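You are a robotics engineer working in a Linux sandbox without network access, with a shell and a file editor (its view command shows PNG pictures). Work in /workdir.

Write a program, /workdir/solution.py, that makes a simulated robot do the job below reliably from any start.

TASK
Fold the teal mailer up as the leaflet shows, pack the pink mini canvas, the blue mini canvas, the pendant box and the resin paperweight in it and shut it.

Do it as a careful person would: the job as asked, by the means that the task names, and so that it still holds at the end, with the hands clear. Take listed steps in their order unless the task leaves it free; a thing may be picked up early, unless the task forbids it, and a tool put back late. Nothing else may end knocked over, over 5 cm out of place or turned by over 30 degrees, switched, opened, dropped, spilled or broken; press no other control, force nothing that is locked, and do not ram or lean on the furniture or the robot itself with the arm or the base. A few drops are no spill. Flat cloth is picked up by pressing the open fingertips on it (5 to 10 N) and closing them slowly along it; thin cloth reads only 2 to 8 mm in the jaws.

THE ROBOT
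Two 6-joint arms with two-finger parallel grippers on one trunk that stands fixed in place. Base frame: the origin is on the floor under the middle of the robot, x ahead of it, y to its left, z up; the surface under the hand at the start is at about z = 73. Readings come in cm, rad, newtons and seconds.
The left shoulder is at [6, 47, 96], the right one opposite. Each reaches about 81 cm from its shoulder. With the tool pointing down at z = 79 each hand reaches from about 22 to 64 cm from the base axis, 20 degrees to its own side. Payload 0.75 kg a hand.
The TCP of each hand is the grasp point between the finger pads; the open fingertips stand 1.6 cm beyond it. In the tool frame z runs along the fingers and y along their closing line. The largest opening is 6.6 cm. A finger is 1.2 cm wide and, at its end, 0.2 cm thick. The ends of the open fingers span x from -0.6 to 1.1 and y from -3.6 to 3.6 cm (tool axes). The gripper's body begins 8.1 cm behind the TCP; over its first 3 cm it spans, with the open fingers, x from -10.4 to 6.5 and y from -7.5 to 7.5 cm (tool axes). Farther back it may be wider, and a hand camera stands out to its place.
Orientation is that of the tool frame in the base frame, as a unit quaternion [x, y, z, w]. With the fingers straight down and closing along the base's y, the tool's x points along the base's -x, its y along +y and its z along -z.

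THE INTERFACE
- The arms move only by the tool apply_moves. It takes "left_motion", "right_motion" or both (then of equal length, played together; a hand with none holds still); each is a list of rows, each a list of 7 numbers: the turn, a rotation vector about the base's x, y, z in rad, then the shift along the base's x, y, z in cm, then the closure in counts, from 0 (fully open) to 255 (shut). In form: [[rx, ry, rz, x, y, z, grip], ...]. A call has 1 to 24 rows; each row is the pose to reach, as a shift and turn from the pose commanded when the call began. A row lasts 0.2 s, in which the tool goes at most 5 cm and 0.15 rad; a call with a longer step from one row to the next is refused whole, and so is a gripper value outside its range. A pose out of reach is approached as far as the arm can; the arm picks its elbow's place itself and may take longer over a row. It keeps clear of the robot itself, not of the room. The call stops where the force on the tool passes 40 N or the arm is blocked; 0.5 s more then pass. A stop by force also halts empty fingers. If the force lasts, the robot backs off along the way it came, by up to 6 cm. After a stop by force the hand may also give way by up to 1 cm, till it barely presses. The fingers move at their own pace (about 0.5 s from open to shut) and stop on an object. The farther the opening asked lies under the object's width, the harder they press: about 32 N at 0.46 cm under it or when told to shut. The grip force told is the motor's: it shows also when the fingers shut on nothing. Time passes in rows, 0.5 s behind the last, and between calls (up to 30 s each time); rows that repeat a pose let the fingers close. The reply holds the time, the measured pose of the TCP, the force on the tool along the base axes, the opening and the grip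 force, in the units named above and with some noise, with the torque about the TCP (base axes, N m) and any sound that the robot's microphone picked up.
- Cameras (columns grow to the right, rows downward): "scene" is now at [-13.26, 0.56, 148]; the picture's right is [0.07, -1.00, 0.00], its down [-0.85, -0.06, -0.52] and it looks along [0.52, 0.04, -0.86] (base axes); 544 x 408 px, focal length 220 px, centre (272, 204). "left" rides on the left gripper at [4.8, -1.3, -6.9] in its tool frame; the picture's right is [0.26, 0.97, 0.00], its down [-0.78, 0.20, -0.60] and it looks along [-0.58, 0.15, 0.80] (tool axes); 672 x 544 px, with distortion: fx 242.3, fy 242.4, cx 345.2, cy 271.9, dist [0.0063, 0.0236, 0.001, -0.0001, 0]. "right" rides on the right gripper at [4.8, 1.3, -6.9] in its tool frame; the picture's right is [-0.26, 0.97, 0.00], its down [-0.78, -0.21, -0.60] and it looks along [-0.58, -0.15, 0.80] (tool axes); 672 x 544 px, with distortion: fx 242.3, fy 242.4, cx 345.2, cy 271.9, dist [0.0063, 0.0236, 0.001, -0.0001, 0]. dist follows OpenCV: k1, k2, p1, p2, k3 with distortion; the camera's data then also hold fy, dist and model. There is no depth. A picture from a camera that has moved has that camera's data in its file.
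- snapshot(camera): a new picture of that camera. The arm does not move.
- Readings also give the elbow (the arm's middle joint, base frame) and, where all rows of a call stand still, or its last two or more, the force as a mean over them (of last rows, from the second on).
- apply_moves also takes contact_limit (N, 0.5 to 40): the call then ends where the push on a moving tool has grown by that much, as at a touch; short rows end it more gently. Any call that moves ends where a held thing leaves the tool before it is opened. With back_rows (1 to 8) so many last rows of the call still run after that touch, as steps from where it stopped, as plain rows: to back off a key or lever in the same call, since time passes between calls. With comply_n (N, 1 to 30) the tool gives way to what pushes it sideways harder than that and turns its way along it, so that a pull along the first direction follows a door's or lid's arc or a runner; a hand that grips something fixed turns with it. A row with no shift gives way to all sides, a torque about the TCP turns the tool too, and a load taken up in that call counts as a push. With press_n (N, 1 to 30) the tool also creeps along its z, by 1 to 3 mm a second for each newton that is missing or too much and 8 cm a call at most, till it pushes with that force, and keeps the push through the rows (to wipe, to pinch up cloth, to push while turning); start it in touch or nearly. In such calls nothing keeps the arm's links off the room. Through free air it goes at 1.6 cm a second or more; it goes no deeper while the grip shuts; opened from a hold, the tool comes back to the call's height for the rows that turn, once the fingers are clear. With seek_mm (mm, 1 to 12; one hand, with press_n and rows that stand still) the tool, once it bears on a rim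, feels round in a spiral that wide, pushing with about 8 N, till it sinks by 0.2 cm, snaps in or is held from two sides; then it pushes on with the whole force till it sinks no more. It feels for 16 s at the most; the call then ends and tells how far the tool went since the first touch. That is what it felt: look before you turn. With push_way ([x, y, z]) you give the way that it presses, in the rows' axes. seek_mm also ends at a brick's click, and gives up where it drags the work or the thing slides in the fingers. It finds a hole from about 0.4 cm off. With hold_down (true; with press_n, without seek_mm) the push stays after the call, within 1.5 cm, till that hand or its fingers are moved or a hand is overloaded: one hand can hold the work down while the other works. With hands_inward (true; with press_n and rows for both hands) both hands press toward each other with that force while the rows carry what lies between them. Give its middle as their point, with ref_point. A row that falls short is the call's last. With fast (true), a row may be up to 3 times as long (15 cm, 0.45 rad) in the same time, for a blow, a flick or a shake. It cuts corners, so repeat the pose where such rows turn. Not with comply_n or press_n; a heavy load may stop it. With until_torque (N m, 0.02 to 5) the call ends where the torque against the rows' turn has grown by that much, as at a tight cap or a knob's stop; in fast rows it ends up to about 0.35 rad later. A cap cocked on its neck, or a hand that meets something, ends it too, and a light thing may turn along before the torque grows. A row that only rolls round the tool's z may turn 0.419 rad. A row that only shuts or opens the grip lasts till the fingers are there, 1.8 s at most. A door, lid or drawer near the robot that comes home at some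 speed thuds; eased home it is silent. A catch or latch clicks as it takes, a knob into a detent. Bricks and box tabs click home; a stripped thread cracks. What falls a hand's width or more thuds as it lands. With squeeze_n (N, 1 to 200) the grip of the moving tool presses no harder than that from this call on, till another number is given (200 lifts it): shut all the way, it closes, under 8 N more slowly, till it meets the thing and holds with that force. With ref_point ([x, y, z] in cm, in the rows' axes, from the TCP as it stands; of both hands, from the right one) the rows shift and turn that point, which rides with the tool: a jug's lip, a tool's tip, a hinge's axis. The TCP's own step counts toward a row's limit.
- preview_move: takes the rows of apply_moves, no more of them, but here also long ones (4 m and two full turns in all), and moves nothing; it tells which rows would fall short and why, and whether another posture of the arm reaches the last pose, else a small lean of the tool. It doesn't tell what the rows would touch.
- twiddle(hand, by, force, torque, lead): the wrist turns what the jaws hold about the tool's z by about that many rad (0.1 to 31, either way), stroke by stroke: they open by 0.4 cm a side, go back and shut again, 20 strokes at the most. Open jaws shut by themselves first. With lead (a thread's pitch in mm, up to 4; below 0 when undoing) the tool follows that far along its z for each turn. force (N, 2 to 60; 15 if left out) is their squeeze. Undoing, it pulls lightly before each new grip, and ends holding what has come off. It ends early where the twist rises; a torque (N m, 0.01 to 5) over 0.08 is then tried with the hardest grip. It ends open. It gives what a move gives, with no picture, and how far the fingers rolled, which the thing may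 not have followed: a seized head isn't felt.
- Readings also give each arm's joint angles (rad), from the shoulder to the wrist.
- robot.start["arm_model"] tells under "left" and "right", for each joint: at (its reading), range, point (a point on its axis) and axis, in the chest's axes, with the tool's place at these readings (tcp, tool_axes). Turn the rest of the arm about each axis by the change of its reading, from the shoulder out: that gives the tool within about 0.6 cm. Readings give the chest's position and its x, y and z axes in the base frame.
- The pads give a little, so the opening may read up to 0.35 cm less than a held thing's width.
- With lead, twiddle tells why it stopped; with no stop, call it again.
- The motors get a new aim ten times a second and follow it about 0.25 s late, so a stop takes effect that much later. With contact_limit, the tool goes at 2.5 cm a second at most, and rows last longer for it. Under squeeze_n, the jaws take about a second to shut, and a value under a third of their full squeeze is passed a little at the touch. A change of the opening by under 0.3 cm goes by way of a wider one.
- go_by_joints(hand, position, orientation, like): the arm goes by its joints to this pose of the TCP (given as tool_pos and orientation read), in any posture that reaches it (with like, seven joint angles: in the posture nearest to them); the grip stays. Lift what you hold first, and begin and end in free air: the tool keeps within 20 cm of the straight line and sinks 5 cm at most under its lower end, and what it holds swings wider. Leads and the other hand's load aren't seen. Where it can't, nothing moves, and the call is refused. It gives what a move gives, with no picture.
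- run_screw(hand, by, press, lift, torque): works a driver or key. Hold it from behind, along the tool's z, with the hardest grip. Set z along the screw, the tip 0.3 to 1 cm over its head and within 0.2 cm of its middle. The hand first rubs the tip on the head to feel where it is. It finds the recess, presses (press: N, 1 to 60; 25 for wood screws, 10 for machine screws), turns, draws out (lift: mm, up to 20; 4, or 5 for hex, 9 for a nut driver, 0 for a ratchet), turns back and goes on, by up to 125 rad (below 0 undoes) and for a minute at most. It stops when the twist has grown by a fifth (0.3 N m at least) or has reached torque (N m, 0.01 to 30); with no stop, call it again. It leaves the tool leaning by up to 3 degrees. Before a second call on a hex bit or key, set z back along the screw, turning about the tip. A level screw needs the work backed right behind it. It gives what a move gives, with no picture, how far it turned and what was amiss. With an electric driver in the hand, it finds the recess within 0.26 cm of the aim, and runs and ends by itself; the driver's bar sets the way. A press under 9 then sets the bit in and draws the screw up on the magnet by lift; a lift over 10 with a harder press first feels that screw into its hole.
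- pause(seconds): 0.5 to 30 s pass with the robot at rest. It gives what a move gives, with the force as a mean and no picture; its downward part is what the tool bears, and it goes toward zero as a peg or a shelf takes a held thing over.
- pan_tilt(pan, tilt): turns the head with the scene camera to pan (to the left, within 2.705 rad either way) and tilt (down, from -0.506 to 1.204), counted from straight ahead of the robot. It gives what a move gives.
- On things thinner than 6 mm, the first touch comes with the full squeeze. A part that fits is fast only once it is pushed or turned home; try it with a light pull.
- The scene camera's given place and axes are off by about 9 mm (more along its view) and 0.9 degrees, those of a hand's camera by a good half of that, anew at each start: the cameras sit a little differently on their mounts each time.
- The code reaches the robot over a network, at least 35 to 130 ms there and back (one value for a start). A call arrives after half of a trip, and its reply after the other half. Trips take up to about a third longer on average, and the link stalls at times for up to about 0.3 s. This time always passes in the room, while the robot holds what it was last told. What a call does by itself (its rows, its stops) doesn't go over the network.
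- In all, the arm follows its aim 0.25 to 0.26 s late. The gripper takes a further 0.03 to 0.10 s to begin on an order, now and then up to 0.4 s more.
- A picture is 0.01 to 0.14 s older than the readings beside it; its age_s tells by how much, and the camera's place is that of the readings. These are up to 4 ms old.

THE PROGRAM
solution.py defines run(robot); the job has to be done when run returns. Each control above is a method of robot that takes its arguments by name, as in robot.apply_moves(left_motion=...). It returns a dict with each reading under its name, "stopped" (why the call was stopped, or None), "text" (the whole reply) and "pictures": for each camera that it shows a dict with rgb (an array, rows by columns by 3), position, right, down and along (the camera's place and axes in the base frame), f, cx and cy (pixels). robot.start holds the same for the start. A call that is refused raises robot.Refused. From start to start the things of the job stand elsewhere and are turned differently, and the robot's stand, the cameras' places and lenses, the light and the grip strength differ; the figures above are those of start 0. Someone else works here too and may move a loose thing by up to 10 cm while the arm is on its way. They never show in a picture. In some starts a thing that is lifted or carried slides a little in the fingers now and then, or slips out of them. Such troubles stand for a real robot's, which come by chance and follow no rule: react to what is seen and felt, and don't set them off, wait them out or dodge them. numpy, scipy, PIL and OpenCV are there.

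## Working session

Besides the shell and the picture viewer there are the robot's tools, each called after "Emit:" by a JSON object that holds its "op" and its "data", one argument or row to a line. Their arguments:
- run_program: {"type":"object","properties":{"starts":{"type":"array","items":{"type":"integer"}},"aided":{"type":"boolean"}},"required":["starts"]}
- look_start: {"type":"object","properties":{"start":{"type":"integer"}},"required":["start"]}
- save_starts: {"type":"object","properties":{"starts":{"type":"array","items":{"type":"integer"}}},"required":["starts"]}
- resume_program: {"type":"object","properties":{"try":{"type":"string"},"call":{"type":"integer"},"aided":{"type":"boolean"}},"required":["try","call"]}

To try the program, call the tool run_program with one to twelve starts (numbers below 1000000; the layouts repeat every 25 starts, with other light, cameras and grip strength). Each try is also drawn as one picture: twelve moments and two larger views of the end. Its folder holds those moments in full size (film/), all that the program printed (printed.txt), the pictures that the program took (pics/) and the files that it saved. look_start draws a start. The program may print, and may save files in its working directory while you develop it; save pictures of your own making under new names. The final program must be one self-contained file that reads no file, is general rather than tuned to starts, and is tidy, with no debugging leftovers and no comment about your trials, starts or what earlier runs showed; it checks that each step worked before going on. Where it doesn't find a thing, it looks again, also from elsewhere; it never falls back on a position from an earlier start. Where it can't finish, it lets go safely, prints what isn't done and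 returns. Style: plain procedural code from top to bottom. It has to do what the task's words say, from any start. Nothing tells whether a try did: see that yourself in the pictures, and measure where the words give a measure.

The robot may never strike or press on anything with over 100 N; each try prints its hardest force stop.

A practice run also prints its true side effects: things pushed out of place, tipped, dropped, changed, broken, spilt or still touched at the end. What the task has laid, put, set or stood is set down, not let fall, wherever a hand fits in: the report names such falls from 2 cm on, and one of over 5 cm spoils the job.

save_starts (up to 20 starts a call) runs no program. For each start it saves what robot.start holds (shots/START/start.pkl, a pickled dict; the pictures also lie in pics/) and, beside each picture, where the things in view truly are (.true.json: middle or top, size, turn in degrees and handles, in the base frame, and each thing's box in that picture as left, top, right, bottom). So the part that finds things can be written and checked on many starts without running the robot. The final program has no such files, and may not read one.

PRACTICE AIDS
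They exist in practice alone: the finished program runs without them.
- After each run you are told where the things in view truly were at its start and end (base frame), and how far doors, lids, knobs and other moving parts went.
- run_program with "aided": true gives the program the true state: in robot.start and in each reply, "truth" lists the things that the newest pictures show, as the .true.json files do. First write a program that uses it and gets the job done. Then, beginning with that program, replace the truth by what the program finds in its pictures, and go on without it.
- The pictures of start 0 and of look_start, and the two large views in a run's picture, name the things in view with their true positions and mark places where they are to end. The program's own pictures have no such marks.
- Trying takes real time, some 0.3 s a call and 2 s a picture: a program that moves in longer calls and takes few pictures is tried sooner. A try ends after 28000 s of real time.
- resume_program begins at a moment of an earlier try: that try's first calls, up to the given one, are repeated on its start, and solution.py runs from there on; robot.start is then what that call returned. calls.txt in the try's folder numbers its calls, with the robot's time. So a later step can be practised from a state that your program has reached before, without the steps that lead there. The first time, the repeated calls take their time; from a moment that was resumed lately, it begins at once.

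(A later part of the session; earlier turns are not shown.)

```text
truly, parts that move: teal mailer left back ear turns from 90 (shut) to 0 (open) degrees: 0 at the start, -5.6 to 134.1 on the way, 89.5 at the end; teal mailer left lid wing turns from 90 (shut) to 0 (open) degrees: 0 at the start, -2.1 to 140.8 on the way, 84 at the end; teal mailer back wall turns from 90 (shut) to 0 (open) degrees: -0 at the start, -0.1 to 141.7 on the way, 91.3 at the end; teal mailer left outer wall turns from 90 (shut) to 0 (open) degrees: -0 at the start, -0.1 to 90.5 on the way, 89.5 at the end; teal mailer left wall top turns from 90 (shut) to 0 (open) degrees: 0 at the start, -0.1 to 96.4 on the way, 93.8 at the end; teal mailer lid turns from 90 (shut) to 0 (open) degrees: -0 at the start, -4.6 to 43.4 on the way, 15.3 at the end; teal mailer left inner wall turns from 90 (shut) to 0 (open) degrees: 0 at the start, -0.1 to 110.7 on the way, 85.5 at the end; teal mailer right lid wing turns from 90 (shut) to 0 (open) degrees: 0 at the start, -1.7 to 142.8 on the way, 85.2 at the end

start 18: the program ran to its end; ended at 741 s after 346 calls; force stops 13, the hardest at 50 N; side effects: none; picture: runs/084_start18/film.png
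truly, at the start (base frame, cm): teal mailer middle [46.7, 24.7, 73.1], turned 126.0 degrees; pink mini canvas middle [42.5, -24.9, 74.9], turned 29.0 degrees; teal mailer inside top [46.4, 24.5, 73.3], turned 126.0 degrees; blue mini canvas middle [49.7, -20.9, 74.9], turned 22.0 degrees; pendant box middle [37.9, -14.9, 75.0], turned 19.0 degrees; resin paperweight middle [45.1, -11.0, 75.0], turned 25.0 degrees; teal mailer back wall middle [39.6, 19.4, 73.1], turned to -0.0 degrees (shut 90.0, open 0.0); teal mailer lid middle [32.7, 14.3, 73.1], turned to -0.0 degrees (shut 90.0, open 0.0); teal mailer right back ear middle [32.5, 29.3, 73.1], turned to 0.0 degrees (shut 90.0, open 0.0); teal mailer left back ear middle [46.9, 9.8, 73.1], turned to 0.0 degrees (shut 90.0, open 0.0); teal mailer right outer wall middle [39.1, 34.9, 73.1], turned to -0.0 degrees (shut 90.0, open 0.0); teal mailer front wall middle [53.7, 29.9, 73.1], turned to 0.0 degrees (shut 90.0, open 0.0); teal mailer left outer wall middle [54.3, 14.4, 73.1], turned to -0.0 degrees (shut 90.0, open 0.0); order board middle [43.6, -17.7, 73.5], turned 25.0 degrees; teal mailer right lid wing middle [26.1, 23.0, 73.1], turned to 0.0 degrees (shut 90.0, open 0.0); teal mailer right wall top middle [37.2, 37.5, 73.1], turned to 0.0 degrees (shut 90.0, open 0.0)
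truly, at the end (base frame, cm): teal mailer middle [41.1, 31.9, 73.1], turned 84.0 degrees; pink mini canvas middle [42.5, -24.9, 74.9], turned 29.0 degrees; teal mailer inside top [40.7, 32.0, 73.3], turned 84.0 degrees; blue mini canvas middle [49.7, -20.9, 74.9], turned 22.0 degrees; pendant box middle [37.9, -14.9, 75.0], turned 19.0 degrees; resin paperweight middle [45.1, -11.0, 75.0], turned 25.0 degrees; teal mailer tuck flap middle [31.9, 32.8, 92.7], turned to 0.0 degrees (shut 90.0, open 0.0); teal mailer lid middle [33.3, 32.7, 84.5], turned to 0.7 degrees (shut 90.0, open 0.0); teal mailer left lid wing middle [32.2, 21.9, 84.6], turned to -1.3 degrees (shut 90.0, open 0.0); teal mailer right lid wing middle [36.2, 41.5, 85.0], turned to 79.4 degrees (shut 90.0, open 0.0); teal mailer left inner wall middle [39.3, 13.5, 76.6], turned to 0.3 degrees (shut 90.0, open 0.0); teal mailer left wall top middle [39.6, 16.4, 75.4], turned to 0.1 degrees (shut 90.0, open 0.0); teal mailer right inner wall middle [42.1, 41.8, 79.7], turned to 42.2 degrees (shut 90.0, open 0.0); teal mailer back wall middle [34.7, 32.6, 76.0], turned to 79.7 degrees (shut 90.0, open 0.0); teal mailer left back ear middle [36.3, 22.5, 76.3], turned to 82.0 degrees (shut 90.0, open 0.0); teal mailer front wall middle [47.3, 31.3, 76.0], turned to 84.3 degrees (shut 90.0, open 0.0)
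truly, parts that move: teal mailer back wall turns from 90 (shut) to 0 (open) degrees: -0 at the start, -0.9 to 142 on the way, 79.7 at the end; teal mailer lid turns from 90 (shut) to 0 (open) degrees: -0 at the start, -5.2 to 10.4 on the way, 0.7 at the end; teal mailer right back ear turns from 90 (shut) to 0 (open) degrees: 0 at the start, -20 to 149.1 on the way, 87.3 at the end; teal mailer left back ear turns from 90 (shut) to 0 (open) degrees: 0 at the start, -1.4 to 139.8 on the way, 82 at the end; teal mailer right outer wall turns from 90 (shut) to 0 (open) degrees: -0 at the start, -0 to 93.8 on the way, 58.1 at the end; teal mailer front wall turns from 90 (shut) to 0 (open) degrees: 0 at the start, 0 to 142.5 on the way, 84.3 at the end; teal mailer left outer wall turns from 90 (shut) to 0 (open) degrees: -0 at the start, -0 to 66.2 on the way, 24 at the end; teal mailer right lid wing turns from 90 (shut) to 0 (open) degrees: 0 at the start, 0 to 140.2 on the way, 79.4 at the end

start 20: the program ran to its end; ended at 219 s after 146 calls; force stops 1, the hardest at 40 N; side effects: none; picture: runs/084_start20/film.png
truly, at the start (base frame, cm): teal mailer middle [26.7, 26.3, 73.1], turned -113.0 degrees; pink mini canvas middle [50.8, -12.8, 74.9], turned 160.0 degrees; teal mailer inside top [27.0, 26.1, 73.3], turned -113.0 degrees; blue mini canvas middle [43.1, -9.9, 74.9], turned 153.0 degrees; pendant box middle [46.3, -22.8, 75.0], turned 150.0 degrees; resin paperweight middle [38.6, -20.0, 75.0], turned 156.0 degrees; teal mailer back wall middle [34.7, 22.8, 73.1], turned to -0.0 degrees (shut 90.0, open 0.0); teal mailer lid middle [42.7, 19.4, 73.1], turned to -0.0 degrees (shut 90.0, open 0.0); teal mailer right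 back ear middle [29.8, 11.7, 73.1], turned to 0.0 degrees (shut 90.0, open 0.0); teal mailer right lid wing middle [38.5, 9.4, 73.1], turned to 0.0 degrees (shut 90.0, open 0.0); teal mailer left back ear middle [39.4, 34.0, 73.1], turned to 0.0 degrees (shut 90.0, open 0.0); teal mailer left lid wing middle [47.1, 29.3, 73.1], turned to 0.0 degrees (shut 90.0, open 0.0); teal mailer tuck flap middle [50.3, 16.1, 73.1], turned to -0.0 degrees (shut 90.0, open 0.0); teal mailer right outer wall middle [21.6, 14.6, 73.1], turned to -0.0 degrees (shut 90.0, open 0.0); teal mailer right wall top middle [20.3, 11.6, 73.1], turned to 0.0 degrees (shut 90.0, open 0.0); teal mailer left outer wall middle [31.7, 38.0, 73.1], turned to -0.0 degrees (shut 90.0, open 0.0)
truly, at the end (base frame, cm): teal mailer middle [39.4, 27.6, 73.2], turned -172.0 degrees; pink mini canvas middle [50.8, -12.8, 74.9], turned 160.0 degrees; teal mailer inside top [39.5, 27.2, 73.3], turned -172.0 degrees; blue mini canvas middle [43.1, -9.9, 74.9], turned 153.0 degrees; pendant box middle [46.3, -22.8, 75.0], turned 150.0 degrees; resin paperweight middle [38.6, -20.0, 75.0], turned 156.0 degrees; teal mailer front wall middle [38.2, 36.1, 73.9], turned to 15.7 degrees (shut 90.0, open 0.0); teal mailer right front ear middle [26.2, 34.3, 73.9], turned to 0.2 degrees (shut 90.0, open 0.0); teal mailer right outer wall middle [26.8, 25.7, 73.2], turned to 0.0 degrees (shut 90.0, open 0.0); teal mailer right wall top middle [23.6, 25.3, 73.2], turned to -0.0 degrees (shut 90.0, open 0.0); teal mailer right inner wall middle [20.4, 24.8, 73.2], turned to -0.0 degrees (shut 90.0, open 0.0); teal mailer back wall middle [40.7, 18.8, 73.2], turned to -0.2 degrees (shut 90.0, open 0.0); teal mailer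 left front ear middle [50.2, 37.8, 73.9], turned to 0.2 degrees (shut 90.0, open 0.0); teal mailer right back ear middle [28.7, 17.3, 73.2], turned to 0.1 degrees (shut 90.0, open 0.0); teal mailer left outer wall middle [52.0, 29.4, 73.2], turned to 0.0 degrees (shut 90.0, open 0.0); teal mailer left wall top middle [55.2, 29.8, 73.2], turned to 0.0 degrees (shut 90.0, open 0.0)
truly, parts that move: teal mailer back wall turns from 90 (shut) to 0 (open) degrees: -0 at the start, -0.2 to 0.2 on the way, -0.2 at the end; teal mailer lid turns from 90 (shut) to 0 (open) degrees: -0 at the start, -0 to -0 on the way, 0 at the end; teal mailer right back ear turns from 90 (shut) to 0 (open) degrees: 0 at the start, 0 to 0.1 on the way, 0.1 at the end; teal mailer right lid wing turns from 90 (shut) to 0 (open) degrees: 0 at the start, 0 to 0.1 on the way, 0.1 at the end; teal mailer left back ear turns from 90 (shut) to 0 (open) degrees: 0 at the start, 0 to 0.4 on the way, 0.3 at the end; teal mailer left lid wing turns from 90 (shut) to 0 (open) degrees: 0 at the start, 0 to 0.1 on the way, 0.1 at the end; teal mailer tuck flap turns from 90 (shut) to 0 (open) degrees: -0 at the start, -0 to -0 on the way, 0 at the end; teal mailer right outer wall turns from 90 (shut) to 0 (open) degrees: -0 at the start, -0 to 0.5 on the way, 0 at the end

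start 22: the program ran to its end; ended at 648 s after 300 calls; force stops 2, the hardest at 40 N; side effects: none; picture: runs/084_start22/film.png
truly, at the start (base frame, cm): teal mailer middle [34.6, 42.4, 73.1], turned -135.0 degrees; pink mini canvas middle [51.6, -6.5, 74.9], turned -175.0 degrees; teal mailer inside top [34.8, 42.1, 73.3], turned -135.0 degrees; blue mini canvas middle [43.4, -7.2, 74.9], turned 178.0 degrees; pendant box middle [51.8, -17.5, 75.0], turned 175.0 degrees; resin paperweight middle [43.6, -18.2, 75.0], turned -179.0 degrees; teal mailer back wall middle [40.7, 36.1, 73.1], turned to -0.0 degrees (shut 90.0, open 0.0); teal mailer left back ear middle [49.3, 44.7, 73.1], turned to 0.0 degrees (shut 90.0, open 0.0); teal mailer left outer wall middle [43.6, 51.4, 73.1], turned to -0.0 degrees (shut 90.0, open 0.0); teal mailer lid middle [46.8, 30.0, 73.1], turned to -0.0 degrees (shut 90.0, open 0.0); teal mailer left lid wing middle [54.6, 37.5, 73.1], turned to 0.0 degrees (shut 90.0, open 0.0); teal mailer left wall top middle [45.9, 53.6, 73.1], turned to 0.0 degrees (shut 90.0, open 0.0); teal mailer left inner wall middle [48.2, 55.9, 73.1], turned to 0.0 degrees (shut 90.0, open 0.0); teal mailer right back ear middle [32.0, 27.7, 73.1], turned to 0.0 degrees (shut 90.0, open 0.0); teal mailer front wall middle [28.4, 48.7, 73.1], turned to 0.0 degrees (shut 90.0, open 0.0); teal mailer left front ear middle [37.1, 57.1, 73.1], turned to -0.0 degrees (shut 90.0, open 0.0)
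truly, at the end (base frame, cm): teal mailer middle [42.2, 27.2, 73.1], turned -136.0 degrees; pink mini canvas middle [51.6, -6.5, 74.9], turned -175.0 degrees; teal mailer inside top [42.4, 26.9, 73.3], turned -136.0 degrees; blue mini canvas middle [43.4, -7.2, 74.9], turned 178.0 degrees; pendant box middle [51.8, -17.5, 75.0], turned 175.0 degrees; resin paperweight middle [43.6, -18.2, 75.0], turned -179.0 degrees; teal mailer left lid wing middle [54.5, 30.0, 84.8], turned to -1.0 degrees (shut 90.0, open 0.0); teal mailer left back ear middle [52.9, 32.0, 76.0], turned to 52.3 degrees (shut 90.0, open 0.0); teal mailer lid middle [46.6, 22.6, 84.7], turned to 1.2 degrees (shut 90.0, open 0.0); teal mailer left front ear middle [47.2, 37.0, 76.1], turned to 70.5 degrees (shut 90.0, open 0.0); teal mailer left outer wall middle [51.4, 36.0, 73.6], turned to 8.1 degrees (shut 90.0, open 0.0); teal mailer back wall middle [46.4, 22.8, 76.1], turned to 86.9 degrees (shut 90.0, open 0.0); teal mailer left wall top middle [53.7, 38.2, 74.0], turned to -1.3 degrees (shut 90.0, open 0.0); teal mailer tuck flap middle [46.8, 22.4, 93.0], turned to 0.1 degrees (shut 90.0, open 0.0); teal mailer left inner wall middle [56.0, 40.4, 74.3], turned to -1.3 degrees (shut 90.0, open 0.0); teal mailer front wall middle [38.0, 31.6, 76.0], turned to 86.1 degrees (shut 90.0, open 0.0)
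truly, parts that move: teal mailer back wall turns from 90 (shut) to 0 (open) degrees: -0 at the start, -0.3 to 141.8 on the way, 86.9 at the end; teal mailer left back ear turns from 90 (shut) to 0 (open) degrees: 0 at the start, -1.8 to 136 on the way, 52.3 at the end; teal mailer left outer wall turns from 90 (shut) to 0 (open) degrees: -0 at the start, -0 to 68.4 on the way, 8.1 at the end; teal mailer lid turns from 90 (shut) to 0 (open) degrees: -0 at the start, -3.3 to 8.5 on the way, 1.2 at the end; teal mailer left lid wing turns from 90 (shut) to 0 (open) degrees: 0 at the start, -1.7 to 1 on the way, -1 at the end; teal mailer left wall top turns from 90 (shut) to 0 (open) degrees: 0 at the start, -2.9 to 1.6 on the way, -1.3 at the end; teal mailer left inner wall turns from 90 (shut) to 0 (open) degrees: 0 at the start, -2.5 to 0.3 on the way, -1.3 at the end; teal mailer right back ear turns from 90 (shut) to 0 (open) degrees: 0 at the start, -17.7 to 136.8 on the way, 89.5 at the end
```

```bash
cd /workdir; n=$(ls -d runs/* | tail -1 | sed 's/_.*//'); ls -d runs/* | tail -13; for d in $(ls -d runs/* | tail -12); do echo "== $d"; grep -E "^## [0-9]|^###" $d/log.txt | cut -c1-90; done
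```

```text
runs/083_start14
runs/084_start0
runs/084_start11
runs/084_start14
runs/084_start16
runs/084_start18
runs/084_start2
runs/084_start20
runs/084_start22
runs/084_start3
runs/084_start4
runs/084_start8
runs/084_start9
== runs/084_start0
## 140 fold_front -> True t234 wall388 M[46.67 42.97] 91 front=78
## 215 fold_back -> True t393 wall620 M[45.2  43.13] 82 back=81 bearR=80 front=84
## 228 fold_ear_bearL -> True t430 wall670 M[44.24 43.5 ] 92 back=78 bearL=74 bearR=80 fro
## 252 fold_ear_fearL -> True t481 wall743 M[40.35 43.05] 84 back=78 bearL=74 bearR=80 fea
## 264 fold_ear_fearR -> True t519 wall800 M[42.52 41.63] 99 back=78 bearL=74 bearR=80 fea
## 281 crease_sides -> False t596 wall910 M[40.79 28.53] 90 back=78 bearL=74 bearR=80 fear
## 308 crease_sides -> True t653 wall999 M[41.46 28.71] 90 back=78 bearL=74 bearR=80 fearL
## 348 close_side_R -> True t718 wall1105 M[41.93 28.77] 95 back=85 bearL=74 bearR=90 fear
## 383 close_side_L -> False t789 wall1216 M[39.09 25.86] -117 back=89 bearL=90 bearR=90 f
## 426 close_side_L -> False t864 wall1336 M[38.51 27.97] -128 back=86 bearL=90 bearR=90 f
### END 9 left ['lock the left side wall'] t 863.6
== runs/084_start11
## 95 fold_front -> True t164 wall271 M[47.42 43.64] 88 front=84
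## 171 fold_back -> True t327 wall517 M[46.52 43.96] 85 back=82 bearR=82 front=84
## 183 fold_ear_bearL -> True t364 wall568 M[45.48 44.23] 91 back=79 bearL=74 bearR=82 fro
## 208 fold_ear_fearL -> True t420 wall644 M[40.51 43.2 ] 83 back=79 bearL=74 bearR=82 fea
## 221 fold_ear_fearR -> True t456 wall695 M[42.15 42.01] 95 back=79 bearL=74 bearR=82 fea
## 238 crease_sides -> False t533 wall801 M[41.19 28.56] 90 back=79 bearL=74 bearR=82 fear
## 264 crease_sides -> False t590 wall886 M[40.87 29.  ] 90 back=79 bearL=74 bearR=82 fear
### END 11 left ['raise the side walls'] t 589.9
== runs/084_start14
## 76 fold_front -> True t139 wall242 M[46.94 42.97] 90 front=84
## 154 fold_back -> True t302 wall474 M[45.07 40.97] 87 back=83 bearR=82 front=84
## 168 fold_ear_bearL -> True t340 wall529 M[43.39 41.55] 97 back=79 bearL=74 bearR=82 fro
## 191 fold_ear_fearL -> True t391 wall599 M[40.67 43.19] 84 back=79 bearL=74 bearR=82 fea
## 204 fold_ear_fearR -> True t428 wall650 M[42.45 41.78] 99 back=79 bearL=74 bearR=82 fea
## 222 crease_sides -> True t504 wall763 M[41.37 28.32] 91 back=79 bearL=74 bearR=82 fearL
## 271 close_side_R -> False t586 wall906 M[40.04 26.27] 94 back=94 bearL=74 bearR=90 fear
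## 308 close_side_R -> False t650 wall1019 M[40.25 30.57] 92 back=71 bearL=74 bearR=90 fea
### END 10 left ['lock the right side wall'] t 649.6
== runs/084_start16
## 120 fold_front -> True t201 wall344 M[48.04 44.49] 86 front=86
## 168 fold_back -> True t324 wall535 M[45.83 41.76] 83 back=83 bearR=83 front=86
## 181 fold_ear_bearL -> True t361 wall591 M[43.97 42.21] 92 back=79 bearL=74 bearR=83 fro
## 206 fold_ear_fearL -> True t418 wall672 M[41.28 42.98] 82 back=79 bearL=74 bearR=83 fea
## 220 fold_ear_fearR -> True t457 wall724 M[43.23 42.13] 92 back=79 bearL=74 bearR=83 fea
## 238 crease_sides -> True t535 wall842 M[41.03 28.15] 90 back=79 bearL=74 bearR=83 fearL
## 269 close_side_R -> True t589 wall930 M[41.59 28.32] 92 back=85 bearL=74 bearR=90 fearL
## 312 close_side_L -> True t676 wall1077 M[40.26 28.74] -130 back=85 bearL=90 bearR=90 fe
## 345 fold_wing_R -> True t773 wall1237 M[40.17 26.97] 93 back=83 bearL=90 bearR=90 fearL
## 381 fold_wing_L -> True t868 wall1389 M[42.1  24.08] -85 back=83 bearL=90 bearR=90 fear
## 414 pack_pinkcanvas -> True t910 wall1457 M[43.94 36.3 ] -64 back=86 bearL=90 bearR=90 
## 454 pack_bluecanvas -> True t973 wall1551 M[44.06 36.43] -64 back=85 bearL=90 bearR=90 
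## 493 pack_pendantbox -> True t1028 wall1641 M[44.02 36.24] -63 back=87 bearL=90 bearR=90
## 530 pack_paperweight -> True t1081 wall1712 M[44.1  36.43] -64 back=86 bearL=90 bearR=9
## 552 fold_tuck -> True t1117 wall1775 M[43.69 34.64] -28 back=86 bearL=90 bearR=90 fearL
## 564 shut_lid -> True t1145 wall1826 M[42.91 32.71] -28 back=90 bearL=90 bearR=90 fearL=
### END 0 left [] t 1145.4
### FINAL [44.8, 42.0, 73.1] y-51 t0 back=91 fearL=90 front=87 innerL=86 lid=15 outerL=90 
== runs/084_start18
## 136 fold_front -> True t229 wall395 M[48.45 46.13] 82 front=81
## 185 fold_back -> True t357 wall594 M[49.49 42.86] 75 back=76 bearR=60 front=81
## 211 fold_ear_bearL -> True t416 wall676 M[43.41 43.84] 92 back=84 bearL=81 bearR=60 fro
## 224 fold_ear_fearL -> True t455 wall732 M[43.09 45.05] 83 back=84 bearL=81 bearR=60 fea
## 236 fold_ear_fearR -> True t492 wall787 M[45.54 44.16] 86 back=84 bearL=81 bearR=60 fea
## 254 crease_sides -> True t570 wall899 M[40.44 28.45] 90 back=84 bearL=81 bearR=60 fearL
## 279 close_side_R -> False t613 wall974 M[40.49 20.02] 91 back=86 bearL=81 bearR=90 fear
## 346 close_side_R -> False t740 wall1183 M[40.75 31.86] 87 back=90 bearL=81 bearR=90 fea
### END 10 left ['lock the right side wall'] t 740.5
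== runs/084_start2
## 136 fold_front -> True t236 wall379 M[49.14 44.18] 81 front=75
## 183 fold_back -> True t354 wall557 M[48.92 43.  ] 76 back=82 bearR=80 front=75
## 208 fold_ear_bearL -> True t405 wall633 M[45.11 42.42] 91 back=86 bearL=58 bearR=80 fro
## 233 fold_ear_fearL -> True t460 wall710 M[40.69 43.69] 78 back=86 bearL=58 bearR=80 fea
## 245 fold_ear_fearR -> True t497 wall764 M[42.81 42.57] 84 back=86 bearL=58 bearR=80 fea
## 262 crease_sides -> True t574 wall872 M[41.23 28.84] 89 back=86 bearL=58 bearR=80 fearL
## 287 close_side_R -> False t617 wall943 M[41.98 30.03] 88 back=85 bearL=58 bearR=90 fear
## 335 close_side_R -> False t700 wall1078 M[34.52 25.98] 67 back=82 bearL=58 bearR=90 fea
### END 10 left ['lock the right side wall'] t 699.8
== runs/084_start20
## 129 fold_front -> False t170 wall285 M[38.67 33.13] -173 front=15
## 146 fold_front -> False t219 wall344 M[39.39 27.8 ] -173 front=17
### END 16 left ['fold the front wall up'] t 218.9
== runs/084_start22
## 93 fold_front -> True t160 wall284 M[48.13 44.43] 85 front=82
## 142 fold_back -> True t283 wall471 M[48.3  40.98] 80 back=82 bearR=73 front=82
## 166 fold_ear_bearL -> True t335 wall543 M[43.23 43.08] 98 back=80 bearL=72 bearR=73 fro
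## 180 fold_ear_fearL -> True t374 wall602 M[43.13 44.95] 87 back=80 bearL=72 bearR=73 fea
## 192 fold_ear_fearR -> True t410 wall651 M[44.94 44.06] 94 back=80 bearL=72 bearR=73 fea
## 209 crease_sides -> True t486 wall758 M[40.74 28.57] 89 back=80 bearL=72 bearR=73 fearL
## 240 close_side_R -> True t537 wall843 M[41.74 29.1 ] 91 back=85 bearL=72 bearR=90 fearL
## 276 close_side_L -> False t610 wall953 M[41.4  27.62] -131 back=86 bearL=90 bearR=90 fe
## 300 close_side_L -> False t648 wall1018 M[42.46 27.14] -134 back=86 bearL=90 bearR=90 f
### END 9 left ['lock the left side wall'] t 648.1
== runs/084_start3
## 56 fold_front -> False t103 wall163 M[36.02 38.46] -36 front=61
## 71 fold_front -> True t154 wall245 M[47.67 44.67] 86 front=85
## 131 fold_back -> True t282 wall444 M[49.15 42.94] 82 back=82 bearR=78 front=85
## 157 fold_ear_bearL -> True t334 wall519 M[42.29 43.21] 91 back=83 bearL=84 bearR=78 fro
## 171 fold_ear_fearL -> True t371 wall570 M[42.89 44.42] 78 back=83 bearL=84 bearR=78 fea
## 183 fold_ear_fearR -> True t407 wall623 M[44.56 44.42] 75 back=83 bearL=84 bearR=78 fea
## 202 crease_sides -> True t486 wall733 M[41.15 28.24] 89 back=83 bearL=84 bearR=78 fearL
## 229 close_side_R -> False t536 wall816 M[40.9  26.63] 82 back=89 bearL=84 bearR=90 fear
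## 268 close_side_R -> False t609 wall926 M[42.08 30.46] 82 back=99 bearL=84 bearR=90 fear
### END 10 left ['lock the right side wall'] t 608.8
== runs/084_start4
## 182 fold_front -> True t271 wall451 M[48.19 44.87] 85 front=83
## 230 fold_back -> True t392 wall637 M[47.04 39.03] 78 back=80 bearR=75 front=83 lid=2
## 254 fold_ear_bearL -> True t445 wall711 M[42.75 44.32] 100 back=80 bearL=85 bearR=75 fr
## 280 fold_ear_fearL -> True t503 wall796 M[42.66 43.85] 78 back=80 bearL=85 bearR=75 fea
## 292 fold_ear_fearR -> True t542 wall851 M[45.22 41.36] 92 back=80 bearL=85 bearR=75 fea
## 310 crease_sides -> True t619 wall972 M[40.52 28.51] 90 back=80 bearL=85 bearR=75 fearL
## 337 close_side_R -> False t670 wall1063 M[40.54 28.34] 95 back=79 bearL=85 bearR=90 fea
## 364 close_side_R -> False t718 wall1149 M[40.07 29.91] 100 back=79 bearL=85 bearR=90 fe
### END 10 left ['lock the right side wall'] t 718.4
== runs/084_start8
## 145 fold_front -> False t251 wall382 M[36.5  40.93] -7 front=19
## 159 fold_front -> False t298 wall439 M[36.5  42.43] -11 front=126
### END 16 left ['fold the front wall up'] t 298.4
== runs/084_start9
## 112 fold_front -> False t163 wall257 M[40.05 38.07] -14 front=12
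## 129 fold_front -> False t212 wall308 M[41.31 42.75] -16 front=17
### END 16 left ['fold the front wall up'] t 212.1
```

```bash
cd /workdir/runs; cat > ../dev/seg.sh <<'E'
#!/bin/bash
# seg.sh RUN CHECKPOINT [width] [grep -v]: the log from a checkpoint to the end of that step
awk -v c="CHECKPOINT $2 " 'index($0,c)==1{p=1} p{print} p&&/^## true/{exit}' /workdir/runs/$1/log.txt | grep -v -E "${4:-^$}" | sed -E 's/, 73\.[0-9]\]/]/; s/\. / /g; s/\.\]/]/g; s/  +/ /g; s/\[ /[/g; s/(bear|fear|inner|outer|top|wing)([LR])=/\1\2/g; s/(back|front|lid|tuck)=/\1/g' | cut -c1-${3:-200}
E
chmod +x ../dev/seg.sh; ../dev/seg.sh 084_start16 close_side_R0;  ../dev/seg.sh 084_start14 close_side_R0
```

```text
CHECKPOINT close_side_R0 238 t 535.3
> 238 station 41 28 90 2
< 238 station -> True t535 wall842 M[41.03 28.15] 90 
> 238 come_to 255
 239 t540 travel<come_to l [22.3 2.9 11.9] e1.0 F[13 3 -6] w0.00 | [41.0, 28.1] y91 t0 back75 bearR82 fearR74 front86 outerR19
240 look35 l ok 146/166 err [-0.4 0.01] -0.3 outerR18(19) back76(75) tw[0.4 0.6 -0.5] sh[0 0 0] 0.3s
< 240 come_to -> True t540 wall848 M[40.6 28.11] 91 
> 240 hold_lid_L
 241 t546 travel<hold_lid r [-17.4 10.4 14.4] e1.4 F[-6 -10 5] w6.59 | [41.0, 28.1] y91 t0 bearL79 bearR82 fearR74 outerR19
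 242 t546 settle<hold_lid r [-17.2 10.4 15.5] e0.4 F[7 14 -7] w6.59 | [41.0, 28.1] y91 t0 bearL79 bearR82 fearR74 outerR19
 243 t547 settle<hold_lid r [-17.2 10.3 15.7] e0.1 F[4 6 -9] w6.59 | [41.0, 28.1] y91 t0 bearL79 bearR82 fearR74 outerR19
244 look36 r ok 194/233 err [-0.4 0.01] -0.3 back76 lid-2 tw[-3.5 -2.6 3.3] sh[0.5 -0.5 -0 ] 0.2s
 245 t549 hold_lid<close_side r [-9.1 9.2 12.4] e0.2 F[-6 -14 4] w6.59 | [41.0, 28.1] y91 t0 bearL79 outerL34
 246 t550 settle<pinch r [-8.8 9.1 12.2] e0.2 F[-7 -15 6] w6.59 | [41.0, 28.1] y91 t0 bearL79 outerL34
 247 t551 pinch<hold_lid r [-8.9 9.1 12.2] e0.2 F[5 11 0] w0.19 | [41.1, 28.1] y92 t0 bearL79 outerL34
< 247 hold_lid_L -> True t551 wall862 M[40.6 28.11] 91 
 248 t552 lean_lid<close_side r [-8.7 7.3 12.2] e0.4 F[-10 -15 7] w0.19 | [41.3, 28.5] y92 t1 bearL79 outerL34
249 look37 l ok 147/168 err [-0.53 -0.29] -1.3 outerR18 back83 lid0(0) tw[1.1 0 0.4] sh[-0 -0 -0.7] 0.2s
 250 t554 roll_side<close_side l [22.9 3.1 1.2] e0.2 F[-2 -1 6] w0.00 | [41.3, 28.5] y92 t1 bearL79 outerL34 outerR19
 251 t557 roll_side<close_side l [14.7 4.3 8.8] e0.1 F[-0 1 -9] w0.00 | [41.1, 28.5] y93 t0 bearL79 bearR84 fearR82 innerR6 outerR62 topR6 wingL-2
 252 t559 roll_side<close_side l [7.9 4.5 7 ] e0.1 F[-1 2 8] w0.00 | [41.6, 28.1] y91 t0 back83 bearL79 bearR98 fearR95 innerR12 outerR91 topR39
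 253 t561 roll_side<close_side l [8.4 4.6 6.5] e0.2 F[3 0 4] w5.21 | [41.6, 28.1] y91 t0 back83 bearL79 bearR97 fearR94 innerR11 outerR91 topR50
 254 t566 roll_side<close_side l [7.9 4.3 4.8] e1.1 F[6 -4 31] w4.48 | [41.6, 28.1] y91 t0 back83 bearL79 bearR89 fearR89 innerR38 outerR86 topR76
 STOP 255 stopped in row 3 (left hand): the force on the tool passed its limit at 50 N (the readings are from after the stop); the commanded
 255 t567 roll_side<close_side l [7.8 4.4 4.7] e3.7 F[-2 -0 -1] w5.21 | [41.5, 28.2] y91 t0 back83 bearL79 bearR89 fearR88 innerR39 outerR85 topR76
 256 t569 roll_side<close_side l [9.4 4.7 1.1] e0.1 F[4 -3 8] w3.05 | [41.5, 28.2] y91 t0 back83 bearL79 bearR89 fearR89 innerR86 outerR89 topR82
 257 t571 roll_side<close_side l [9.5 4.8 1.1] e0.2 F[4 -3 9] w0.81 | [41.4, 28.2] y91 t0 back83 bearL79 bearR90 fearR90 innerR111 outerR90 topR69
 258 t572 lean_lid<close_side r [-8.8 6.1 12.1] e0.7 F[-13 -17 8] w0.19 | [41.5, 28.3] y92 t0 back86 bearL79 bearR90 fearR90 innerR111 lid6 outerR90 topR69
 259 t573 press_home<close_side l [9.5 4.9 1.1] e0.2 F[-3 0 7] w0.89 | [41.6, 28.4] y92 t0 back86 bearL79 bearR90 fearR90 innerR110 lid6 outerR90 topR70
 260 t576 lower<press_home l [9.6 4.5 1.6] e0.2 F[-16 1 9] w0.92 | [42.1, 28.4] y92 t1 back85 bearL79 bearR90 fearR90 innerR105 lid6 outerR90 topR75
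 261 t578 press_home<close_side l [9.6 4.4 1.5] e0.2 F[-12 2 8] w0.84 | [42.1, 28.4] y92 t1 back85 bearL79 bearR90 fearR90 innerR105 lid6 outerR90 topR75
 262 t580 press_home<close_side l [9.6 4.5 1.5] e0.1 F[-8 1 7] w2.16 | [42.1, 28.3] y92 t0 back86 bearL79 bearR90 fearR90 innerR104 lid6 outerR90 topR75
 263 t581 lower<press_home l [9.6 4.5 1.3] e0.3 F[-12 1 14] w2.16 | [42.1, 28.2] y92 t0 back86 bearL79 bearR90 fearR90 innerR99 lid6 outerR90 topR80
 HEARD 264 ['heard: click, click']
 264 t582 lower<press_home l [9.8 4.6 2.6] e0.3 F[14 -3 -8] w2.16 | [42.0, 28.3] y93 t0 back86 bearL79 bearR90 fearR90 innerR99 lid6 outerR90 topR80
 265 t584 unpinch<close_side l [9.8 4.6 2.7] e0.3 F[12 -2 -8] w2.94 | [42.0, 28.3] y93 t0 back86 bearL79 bearR90 fearR90 innerR99 lid6 outerR90 topR80
 266 t585 unpinch<leave_lid r [-9 5.5 11.9] e0.1 F[-3 -2 4] w6.59 | [42.0, 28.3] y93 t0 back86 bearL79 bearR90 fearR90 innerR99 outerR90 topR80
 267 t587 leave_lid<close_side r [-21.4 4.9 22.6] e0.5 F[10 13 -5] w6.59 | [42.0, 28.3] y93 t0 back86 bearR90 fearR90 front84 innerR99 outerR90 topR80
 268 t589 close_side<go_on l [9.5 4.5 9.3] e0.3 F[-1 0 -8] w2.94 | [42.0, 28.3] y93 t0 back86 bearR90 fearR90 front84 innerR99 outerR90 topR80
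269 look38 l ok 81/95 err [-0.41 0.02] -1.3 lid3(0) tw[-0.9 2.9 -0.1] sh[-0 -0 0.1] 0.2s
## 269 close_side_R -> True t589 wall930 M[41.59 28.32] 92 back85 bearL74 bearR90 fearL74 fearR90 front87 innerR98 lid3 outerL35 outerR90 topR82
## true back86 bearL79 bearR90 fearL79 fearR90 front84 innerR99 outerL34 outerR90 topR80
CHECKPOINT close_side_R0 222 t 504.1
> 222 station 41 28 90 2
< 222 station -> True t504 wall763 M[41.37 28.32] 91 
> 222 come_to 255
 223 t509 travel<come_to l [22.3 3 11.8] e0.9 F[11 3 -6] w0.00 | [41.2, 28.0] y95 t0 back74 bearL76 bearR82 fearR71 front85 outerR24
224 look30 l ok 143/162 err [-1.01 0 ] -2.0 back75(74) outerR23(24) tw[1.5 0.5 -0.9] sh[0.1 0 0.1] 0.2s
< 224 come_to -> True t509 wall769 M[40.19 28 ] 93 
> 224 hold_lid_L
 225 t514 travel<hold_lid r [-17.3 11.5 14.2] e1.4 F[-4 -11 6] w6.60 | [41.2, 28.0] y95 t0 bearL76 bearR82 fearR71 outerR24
 226 t515 settle<hold_lid r [-17.1 10.9 15.3] e0.4 F[-1 0 -6] w6.60 | [41.2, 28.0] y95 t0 bearL76 bearR82 fearR71 outerR24
 227 t516 settle<hold_lid r [-17.2 11.2 15.5] e0.1 F[8 12 -8] w6.60 | [41.2, 28.0] y95 t0 bearL76 bearR82 fearR71 outerR24
228 look31 r ok 162/240 err [-1.01 0.01] -2.0 back76 lid-6 tw[-5 -2.4 1.8] sh[0.2 -0.6 -0 ] 1.2s
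 229 t518 hold_lid<close_side r [-9.1 9.9 12 ] e0.4 F[-6 -14 5] w6.60 | [41.2, 28.0] y95 t0 back74 bearL76 outerL26
 230 t519 settle<pinch r [-8.8 9.6 12.1] e0.2 F[-9 -13 6] w6.60 | [41.2, 28.0] y95 t0 back74 bearL76 outerL26
 231 t521 pinch<hold_lid r [-8.7 9.4 12.2] e0.3 F[6 9 -0] w0.23 | [41.9, 28.1] y95 t0 back74 bearL76 outerL27
< 231 hold_lid_L -> True t521 wall781 M[40.19 28.01] 93 
 232 t522 lean_lid<close_side r [-8.6 7.6 12.3] e0.6 F[-10 -14 9] w0.23 | [42.0, 28.4] y95 t1 bearL76 outerL27
233 look32 l ok 147/174 err [-1.42 -0.31] -2.4 back82 lid-3(0) outerR23 tw[1.9 0.7 0.3] sh[-0 -0 -0.5] 0.2s
 234 t523 roll_side<close_side l [22.8 3.1 1.4] e0.3 F[3 2 4] w0.00 | [42.0, 28.5] y95 t1 bearL76 bearR82 outerR24
 235 t525 roll_side<close_side l [14.8 4.3 8.5] e0.4 F[-2 1 -9] w0.00 | [41.8, 28.4] y97 t0 bearL76 bearR83 fearR81 innerR5 outerR63 topR6 wingL-2
 236 t527 roll_side<close_side l [8.2 4.4 6.9] e0.4 F[-9 4 7] w0.00 | [41.8, 28.4] y97 t0 back81 bearL76 bearR107 fearR101 innerR12 outerR93 topR37 wingL-3
 237 t529 roll_side<close_side l [8.5 4.5 6.2] e0.4 F[4 0 6] w5.21 | [41.9, 28.4] y97 t0 back81 bearL76 bearR104 fearR99 innerR12 outerR92 topR51 wingL-2
 238 t534 roll_side<close_side l [8.5 4.5 3.4] e0.5 F[4 -2 7] w4.29 | [41.9, 28.4] y97 t0 back81 bearL76 bearR89 fearR89 innerR81 outerR88 topR56 wingL-3
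 239 t536 roll_side<close_side l [8.6 4.6 1.6] e0.3 F[3 -2 13] w3.10 | [41.8, 28.4] y97 t0 back81 bearL76 bearR89 fearR90 innerR103 outerR89 topR50 wingL-3
 STOP 240 stopped in row 2 (left hand): the held thing left the tool; the commanded pose is now the measured one
 240 t536 roll_side<close_side l [8.7 4.7 1.4] e0.9 F[-6 -0 1] w3.20 | [41.8, 28.6] y97 t0 back81 bearL76 bearR89 fearR89 innerR106 outerR89 topR47 wingL-3
 241 t538 roll_side<close_side l [9.3 4.5 1.4] e0.6 F[-3 6 1] w1.68 | [41.9, 28.4] y97 t0 back81 bearL76 bearR90 fearR90 innerR117 outerR90 topR52 wingL-3
 242 t540 lean_lid<close_side r [-9.1 6.1 12.1] e0.3 F[-11 -17 8] w0.20 | [42.1, 28.2] y98 t0 back82 bearL76 bearR90 fearR90 innerR122 lid9 outerR90 topR57 wingL-4
 243 t541 press_home<close_side l [9.2 4.5 1.4] e0.6 F[-5 5 0] w1.09 | [42.1, 28.2] y98 t0 back82 bearL76 bearR90 fearR90 innerR120 lid8 outerR90 topR57 wingL-4
 244 t544 lower<press_home l [9.4 4.5 1.8] e0.4 F[-14 0 8] w0.99 | [42.3, 28.3] y98 t1 back82 bearL76 bearR90 fearR90 innerR120 lid5 outerR90 topR59 wingL-3
 245 t546 press_home<close_side l [9.5 4.5 1.8] e0.4 F[-11 0 8] w0.86 | [42.4, 28.3] y98 t1 back82 bearL76 bearR90 fearR90 innerR120 lid5 outerR90 topR59 wingL-3
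 246 t547 press_home<close_side l [9.5 4.6 1.9] e0.5 F[-14 2 10] w2.28 | [42.4, 28.3] y98 t0 back82 bearL76 bearR90 fearR90 innerR112 lid6 outerR90 topR58 wingL-3
 247 t548 lower<press_home l [9.4 4.5 1.7] e0.7 F[-17 2 20] w2.28 | [42.4, 28.3] y98 t0 back82 bearL76 bearR90 fearR90 innerR107 lid5 outerR90 topR64 wingL-3
 248 t550 lower<press_home l [9.5 4.6 2.8] e0.1 F[14 -5 -7] w2.31 | [42.3, 28.4] y98 t0 back83 bearL76 bearR89 fearR89 innerR112 lid6 outerR89 topR54 wingL-3
 249 t552 close_side<go_on l [9.5 4.6 2 ] e0.2 F[12 -4 -6] w2.28 | [42.3, 28.4] y98 t0 back83 bearL76 bearR90 fearR90 innerR116 lid6 outerR90 topR54 wingL-3
 250 t553 close_side<go_on l [9.5 4.6 2 ] e0.2 F[12 -4 -0] w0.82 | [42.3, 28.4] y98 t1 back83 bearL76 bearR90 fearR90 innerR121 lid6 outerR90 topR58 wingL-3
 251 t554 press_home<close_side l [9.5 4.6 2 ] e0.2 F[5 -3 -0] w0.89 | [42.3, 28.4] y98 t1 back83 bearL76 bearR90 fearR90 innerR120 lid6 outerR90 topR60 wingL-3
 252 t558 lower<press_home l [9.5 4.6 1.8] e0.4 F[-18 1 17] w0.92 | [42.3, 28.3] y97 t0 back83 bearL76 bearR90 fearR90 innerR116 lid5 outerR90 topR63 wingL-2
 253 t559 press_home<close_side l [9.5 4.6 1.8] e0.4 F[-11 0 15] w0.86 | [42.3, 28.3] y97 t0 back83 bearL76 bearR90 fearR90 innerR116 lid5 outerR90 topR64 wingL-2
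 254 t561 press_home<close_side l [9.5 4.6 1.8] e0.4 F[-11 -0 13] w2.28 | [42.3, 28.3] y97 t0 back83 bearL76 bearR90 fearR90 innerR106 lid5 outerR90 topR65 wingL-2
 255 t562 lower<press_home l [9.4 4.4 1.5] e0.6 F[-13 1 20] w2.28 | [42.4, 28.3] y97 t0 back83 bearL76 bearR90 fearR90 innerR101 lid5 outerR90 topR69 wingL-2
 256 t564 lower<press_home l [9.5 4.6 2.6] e0.2 F[14 -5 -8] w2.31 | [42.2, 28.4] y98 t0 back83 bearL76 bearR89 fearR89 innerR111 lid5 outerR89 topR57 wingL-2
 257 t565 close_side<go_on l [9.5 4.6 2 ] e0.2 F[12 -4 -5] w2.28 | [42.2, 28.4] y98 t0 back84 bearL76 bearR90 fearR90 innerR114 lid5 outerR90 topR57 wingL-2
 258 t567 close_side<go_on l [9.5 4.6 2 ] e0.2 F[6 -2 0] w0.82 | [42.2, 28.4] y98 t1 back84 bearL76 bearR90 fearR90 innerR120 lid6 outerR90 topR59 wingL-2
 259 t568 press_home<close_side l [9.5 4.6 2 ] e0.2 F[5 -2 0] w0.89 | [42.2, 28.4] y98 t1 back84 bearL76 bearR90 fearR90 innerR120 lid6 outerR90 topR60 wingL-2
 260 t571 lower<press_home l [9.5 4.6 1.9] e0.5 F[-14 1 14] w0.92 | [42.3, 28.3] y97 t0 back84 bearL76 bearR90 fearR90 innerR118 lid5 outerR90 topR61 wingL-2
 261 t573 press_home<close_side l [9.5 4.6 1.9] e0.5 F[-13 1 16] w0.86 | [42.3, 28.3] y97 t0 back84 bearL76 bearR90 fearR90 innerR118 lid5 outerR90 topR61 wingL-2
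 262 t574 press_home<close_side l [9.5 4.6 1.8] e0.4 F[-13 2 12] w2.15 | [42.3, 28.3] y97 t0 back84 bearL76 bearR90 fearR90 innerR105 lid5 outerR90 topR67 wingL-2
 263 t575 lower<press_home l [9.5 4.5 1.5] e0.5 F[-8 0 17] w2.15 | [42.4, 28.3] y97 t0 back83 bearL76 bearR90 fearR90 innerR99 lid5 outerR90 topR72 wingL-2
 264 t577 lower<press_home l [9.5 4.5 2.8] e0.1 F[14 -5 -8] w2.18 | [42.3, 28.3] y97 t0 back84 bearL76 bearR89 fearR89 innerR110 lid5 outerR89 topR58 wingL-2
 265 t578 close_side<go_on l [9.5 4.5 2 ] e0.2 F[13 -4 -6] w2.18 | [42.3, 28.3] y97 t0 back84 bearL76 bearR90 fearR90 innerR112 lid5 outerR90 topR59 wingL-2
 266 t580 close_side<go_on l [9.5 4.5 2 ] e0.2 F[2 -2 1] w0.82 | [42.3, 28.4] y97 t1 back84 bearL76 bearR90 fearR90 innerR119 lid5 outerR90 topR61 wingL-2
 267 t582 unpinch<close_side l [9.5 4.5 2 ] e0.3 F[10 -3 -5] w3.04 | [42.2, 28.4] y97 t1 back84 bearL76 bearR89 fearR89 innerR108 lid5 outerR89 topR57 wingL-2
 268 t583 unpinch<leave_lid r [-9.1 6 11.8] e0.2 F[-2 -1 3] w6.57 | [42.1, 29.3] y97 t0 back83 bearL76 bearR89 fearR89 innerR101 outerR88 topR53
 269 t585 leave_lid<close_side r [-21.7 6.1 22.3] e0.4 F[4 7 -7] w6.57 | [42.1, 29.3] y97 t0 back83 bearR89 fearR89 front83 innerR100 outerR88 topR53
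 270 t586 close_side<go_on l [9.6 4.4 9 ] e0.4 F[-2 -0 -8] w3.04 | [41.8, 30.7, 76.6] y96 t20 back83 bearR89 fearR89 front83 innerR96 outerR87 topR47
271 look33 l ok 32/39 err [-1.76 -4.43] -1.8 outerR79(87) topR-2(47) innerR-2(96) back94(83) tw[-0.2 -0.3 -0 ] sh[0 0 0] 0.3s
## 271 close_side_R -> False t586 wall906 M[40.04 26.27] 94 back94 bearL74 bearR90 fearL74 fearR90 front85 innerR-2 lid-3 outerL27 outerR79 topR-2
## true back83 bearL76 bearR89 fearL78 fearR89 front83 innerR96 outerL27 outerR87 topR47
```

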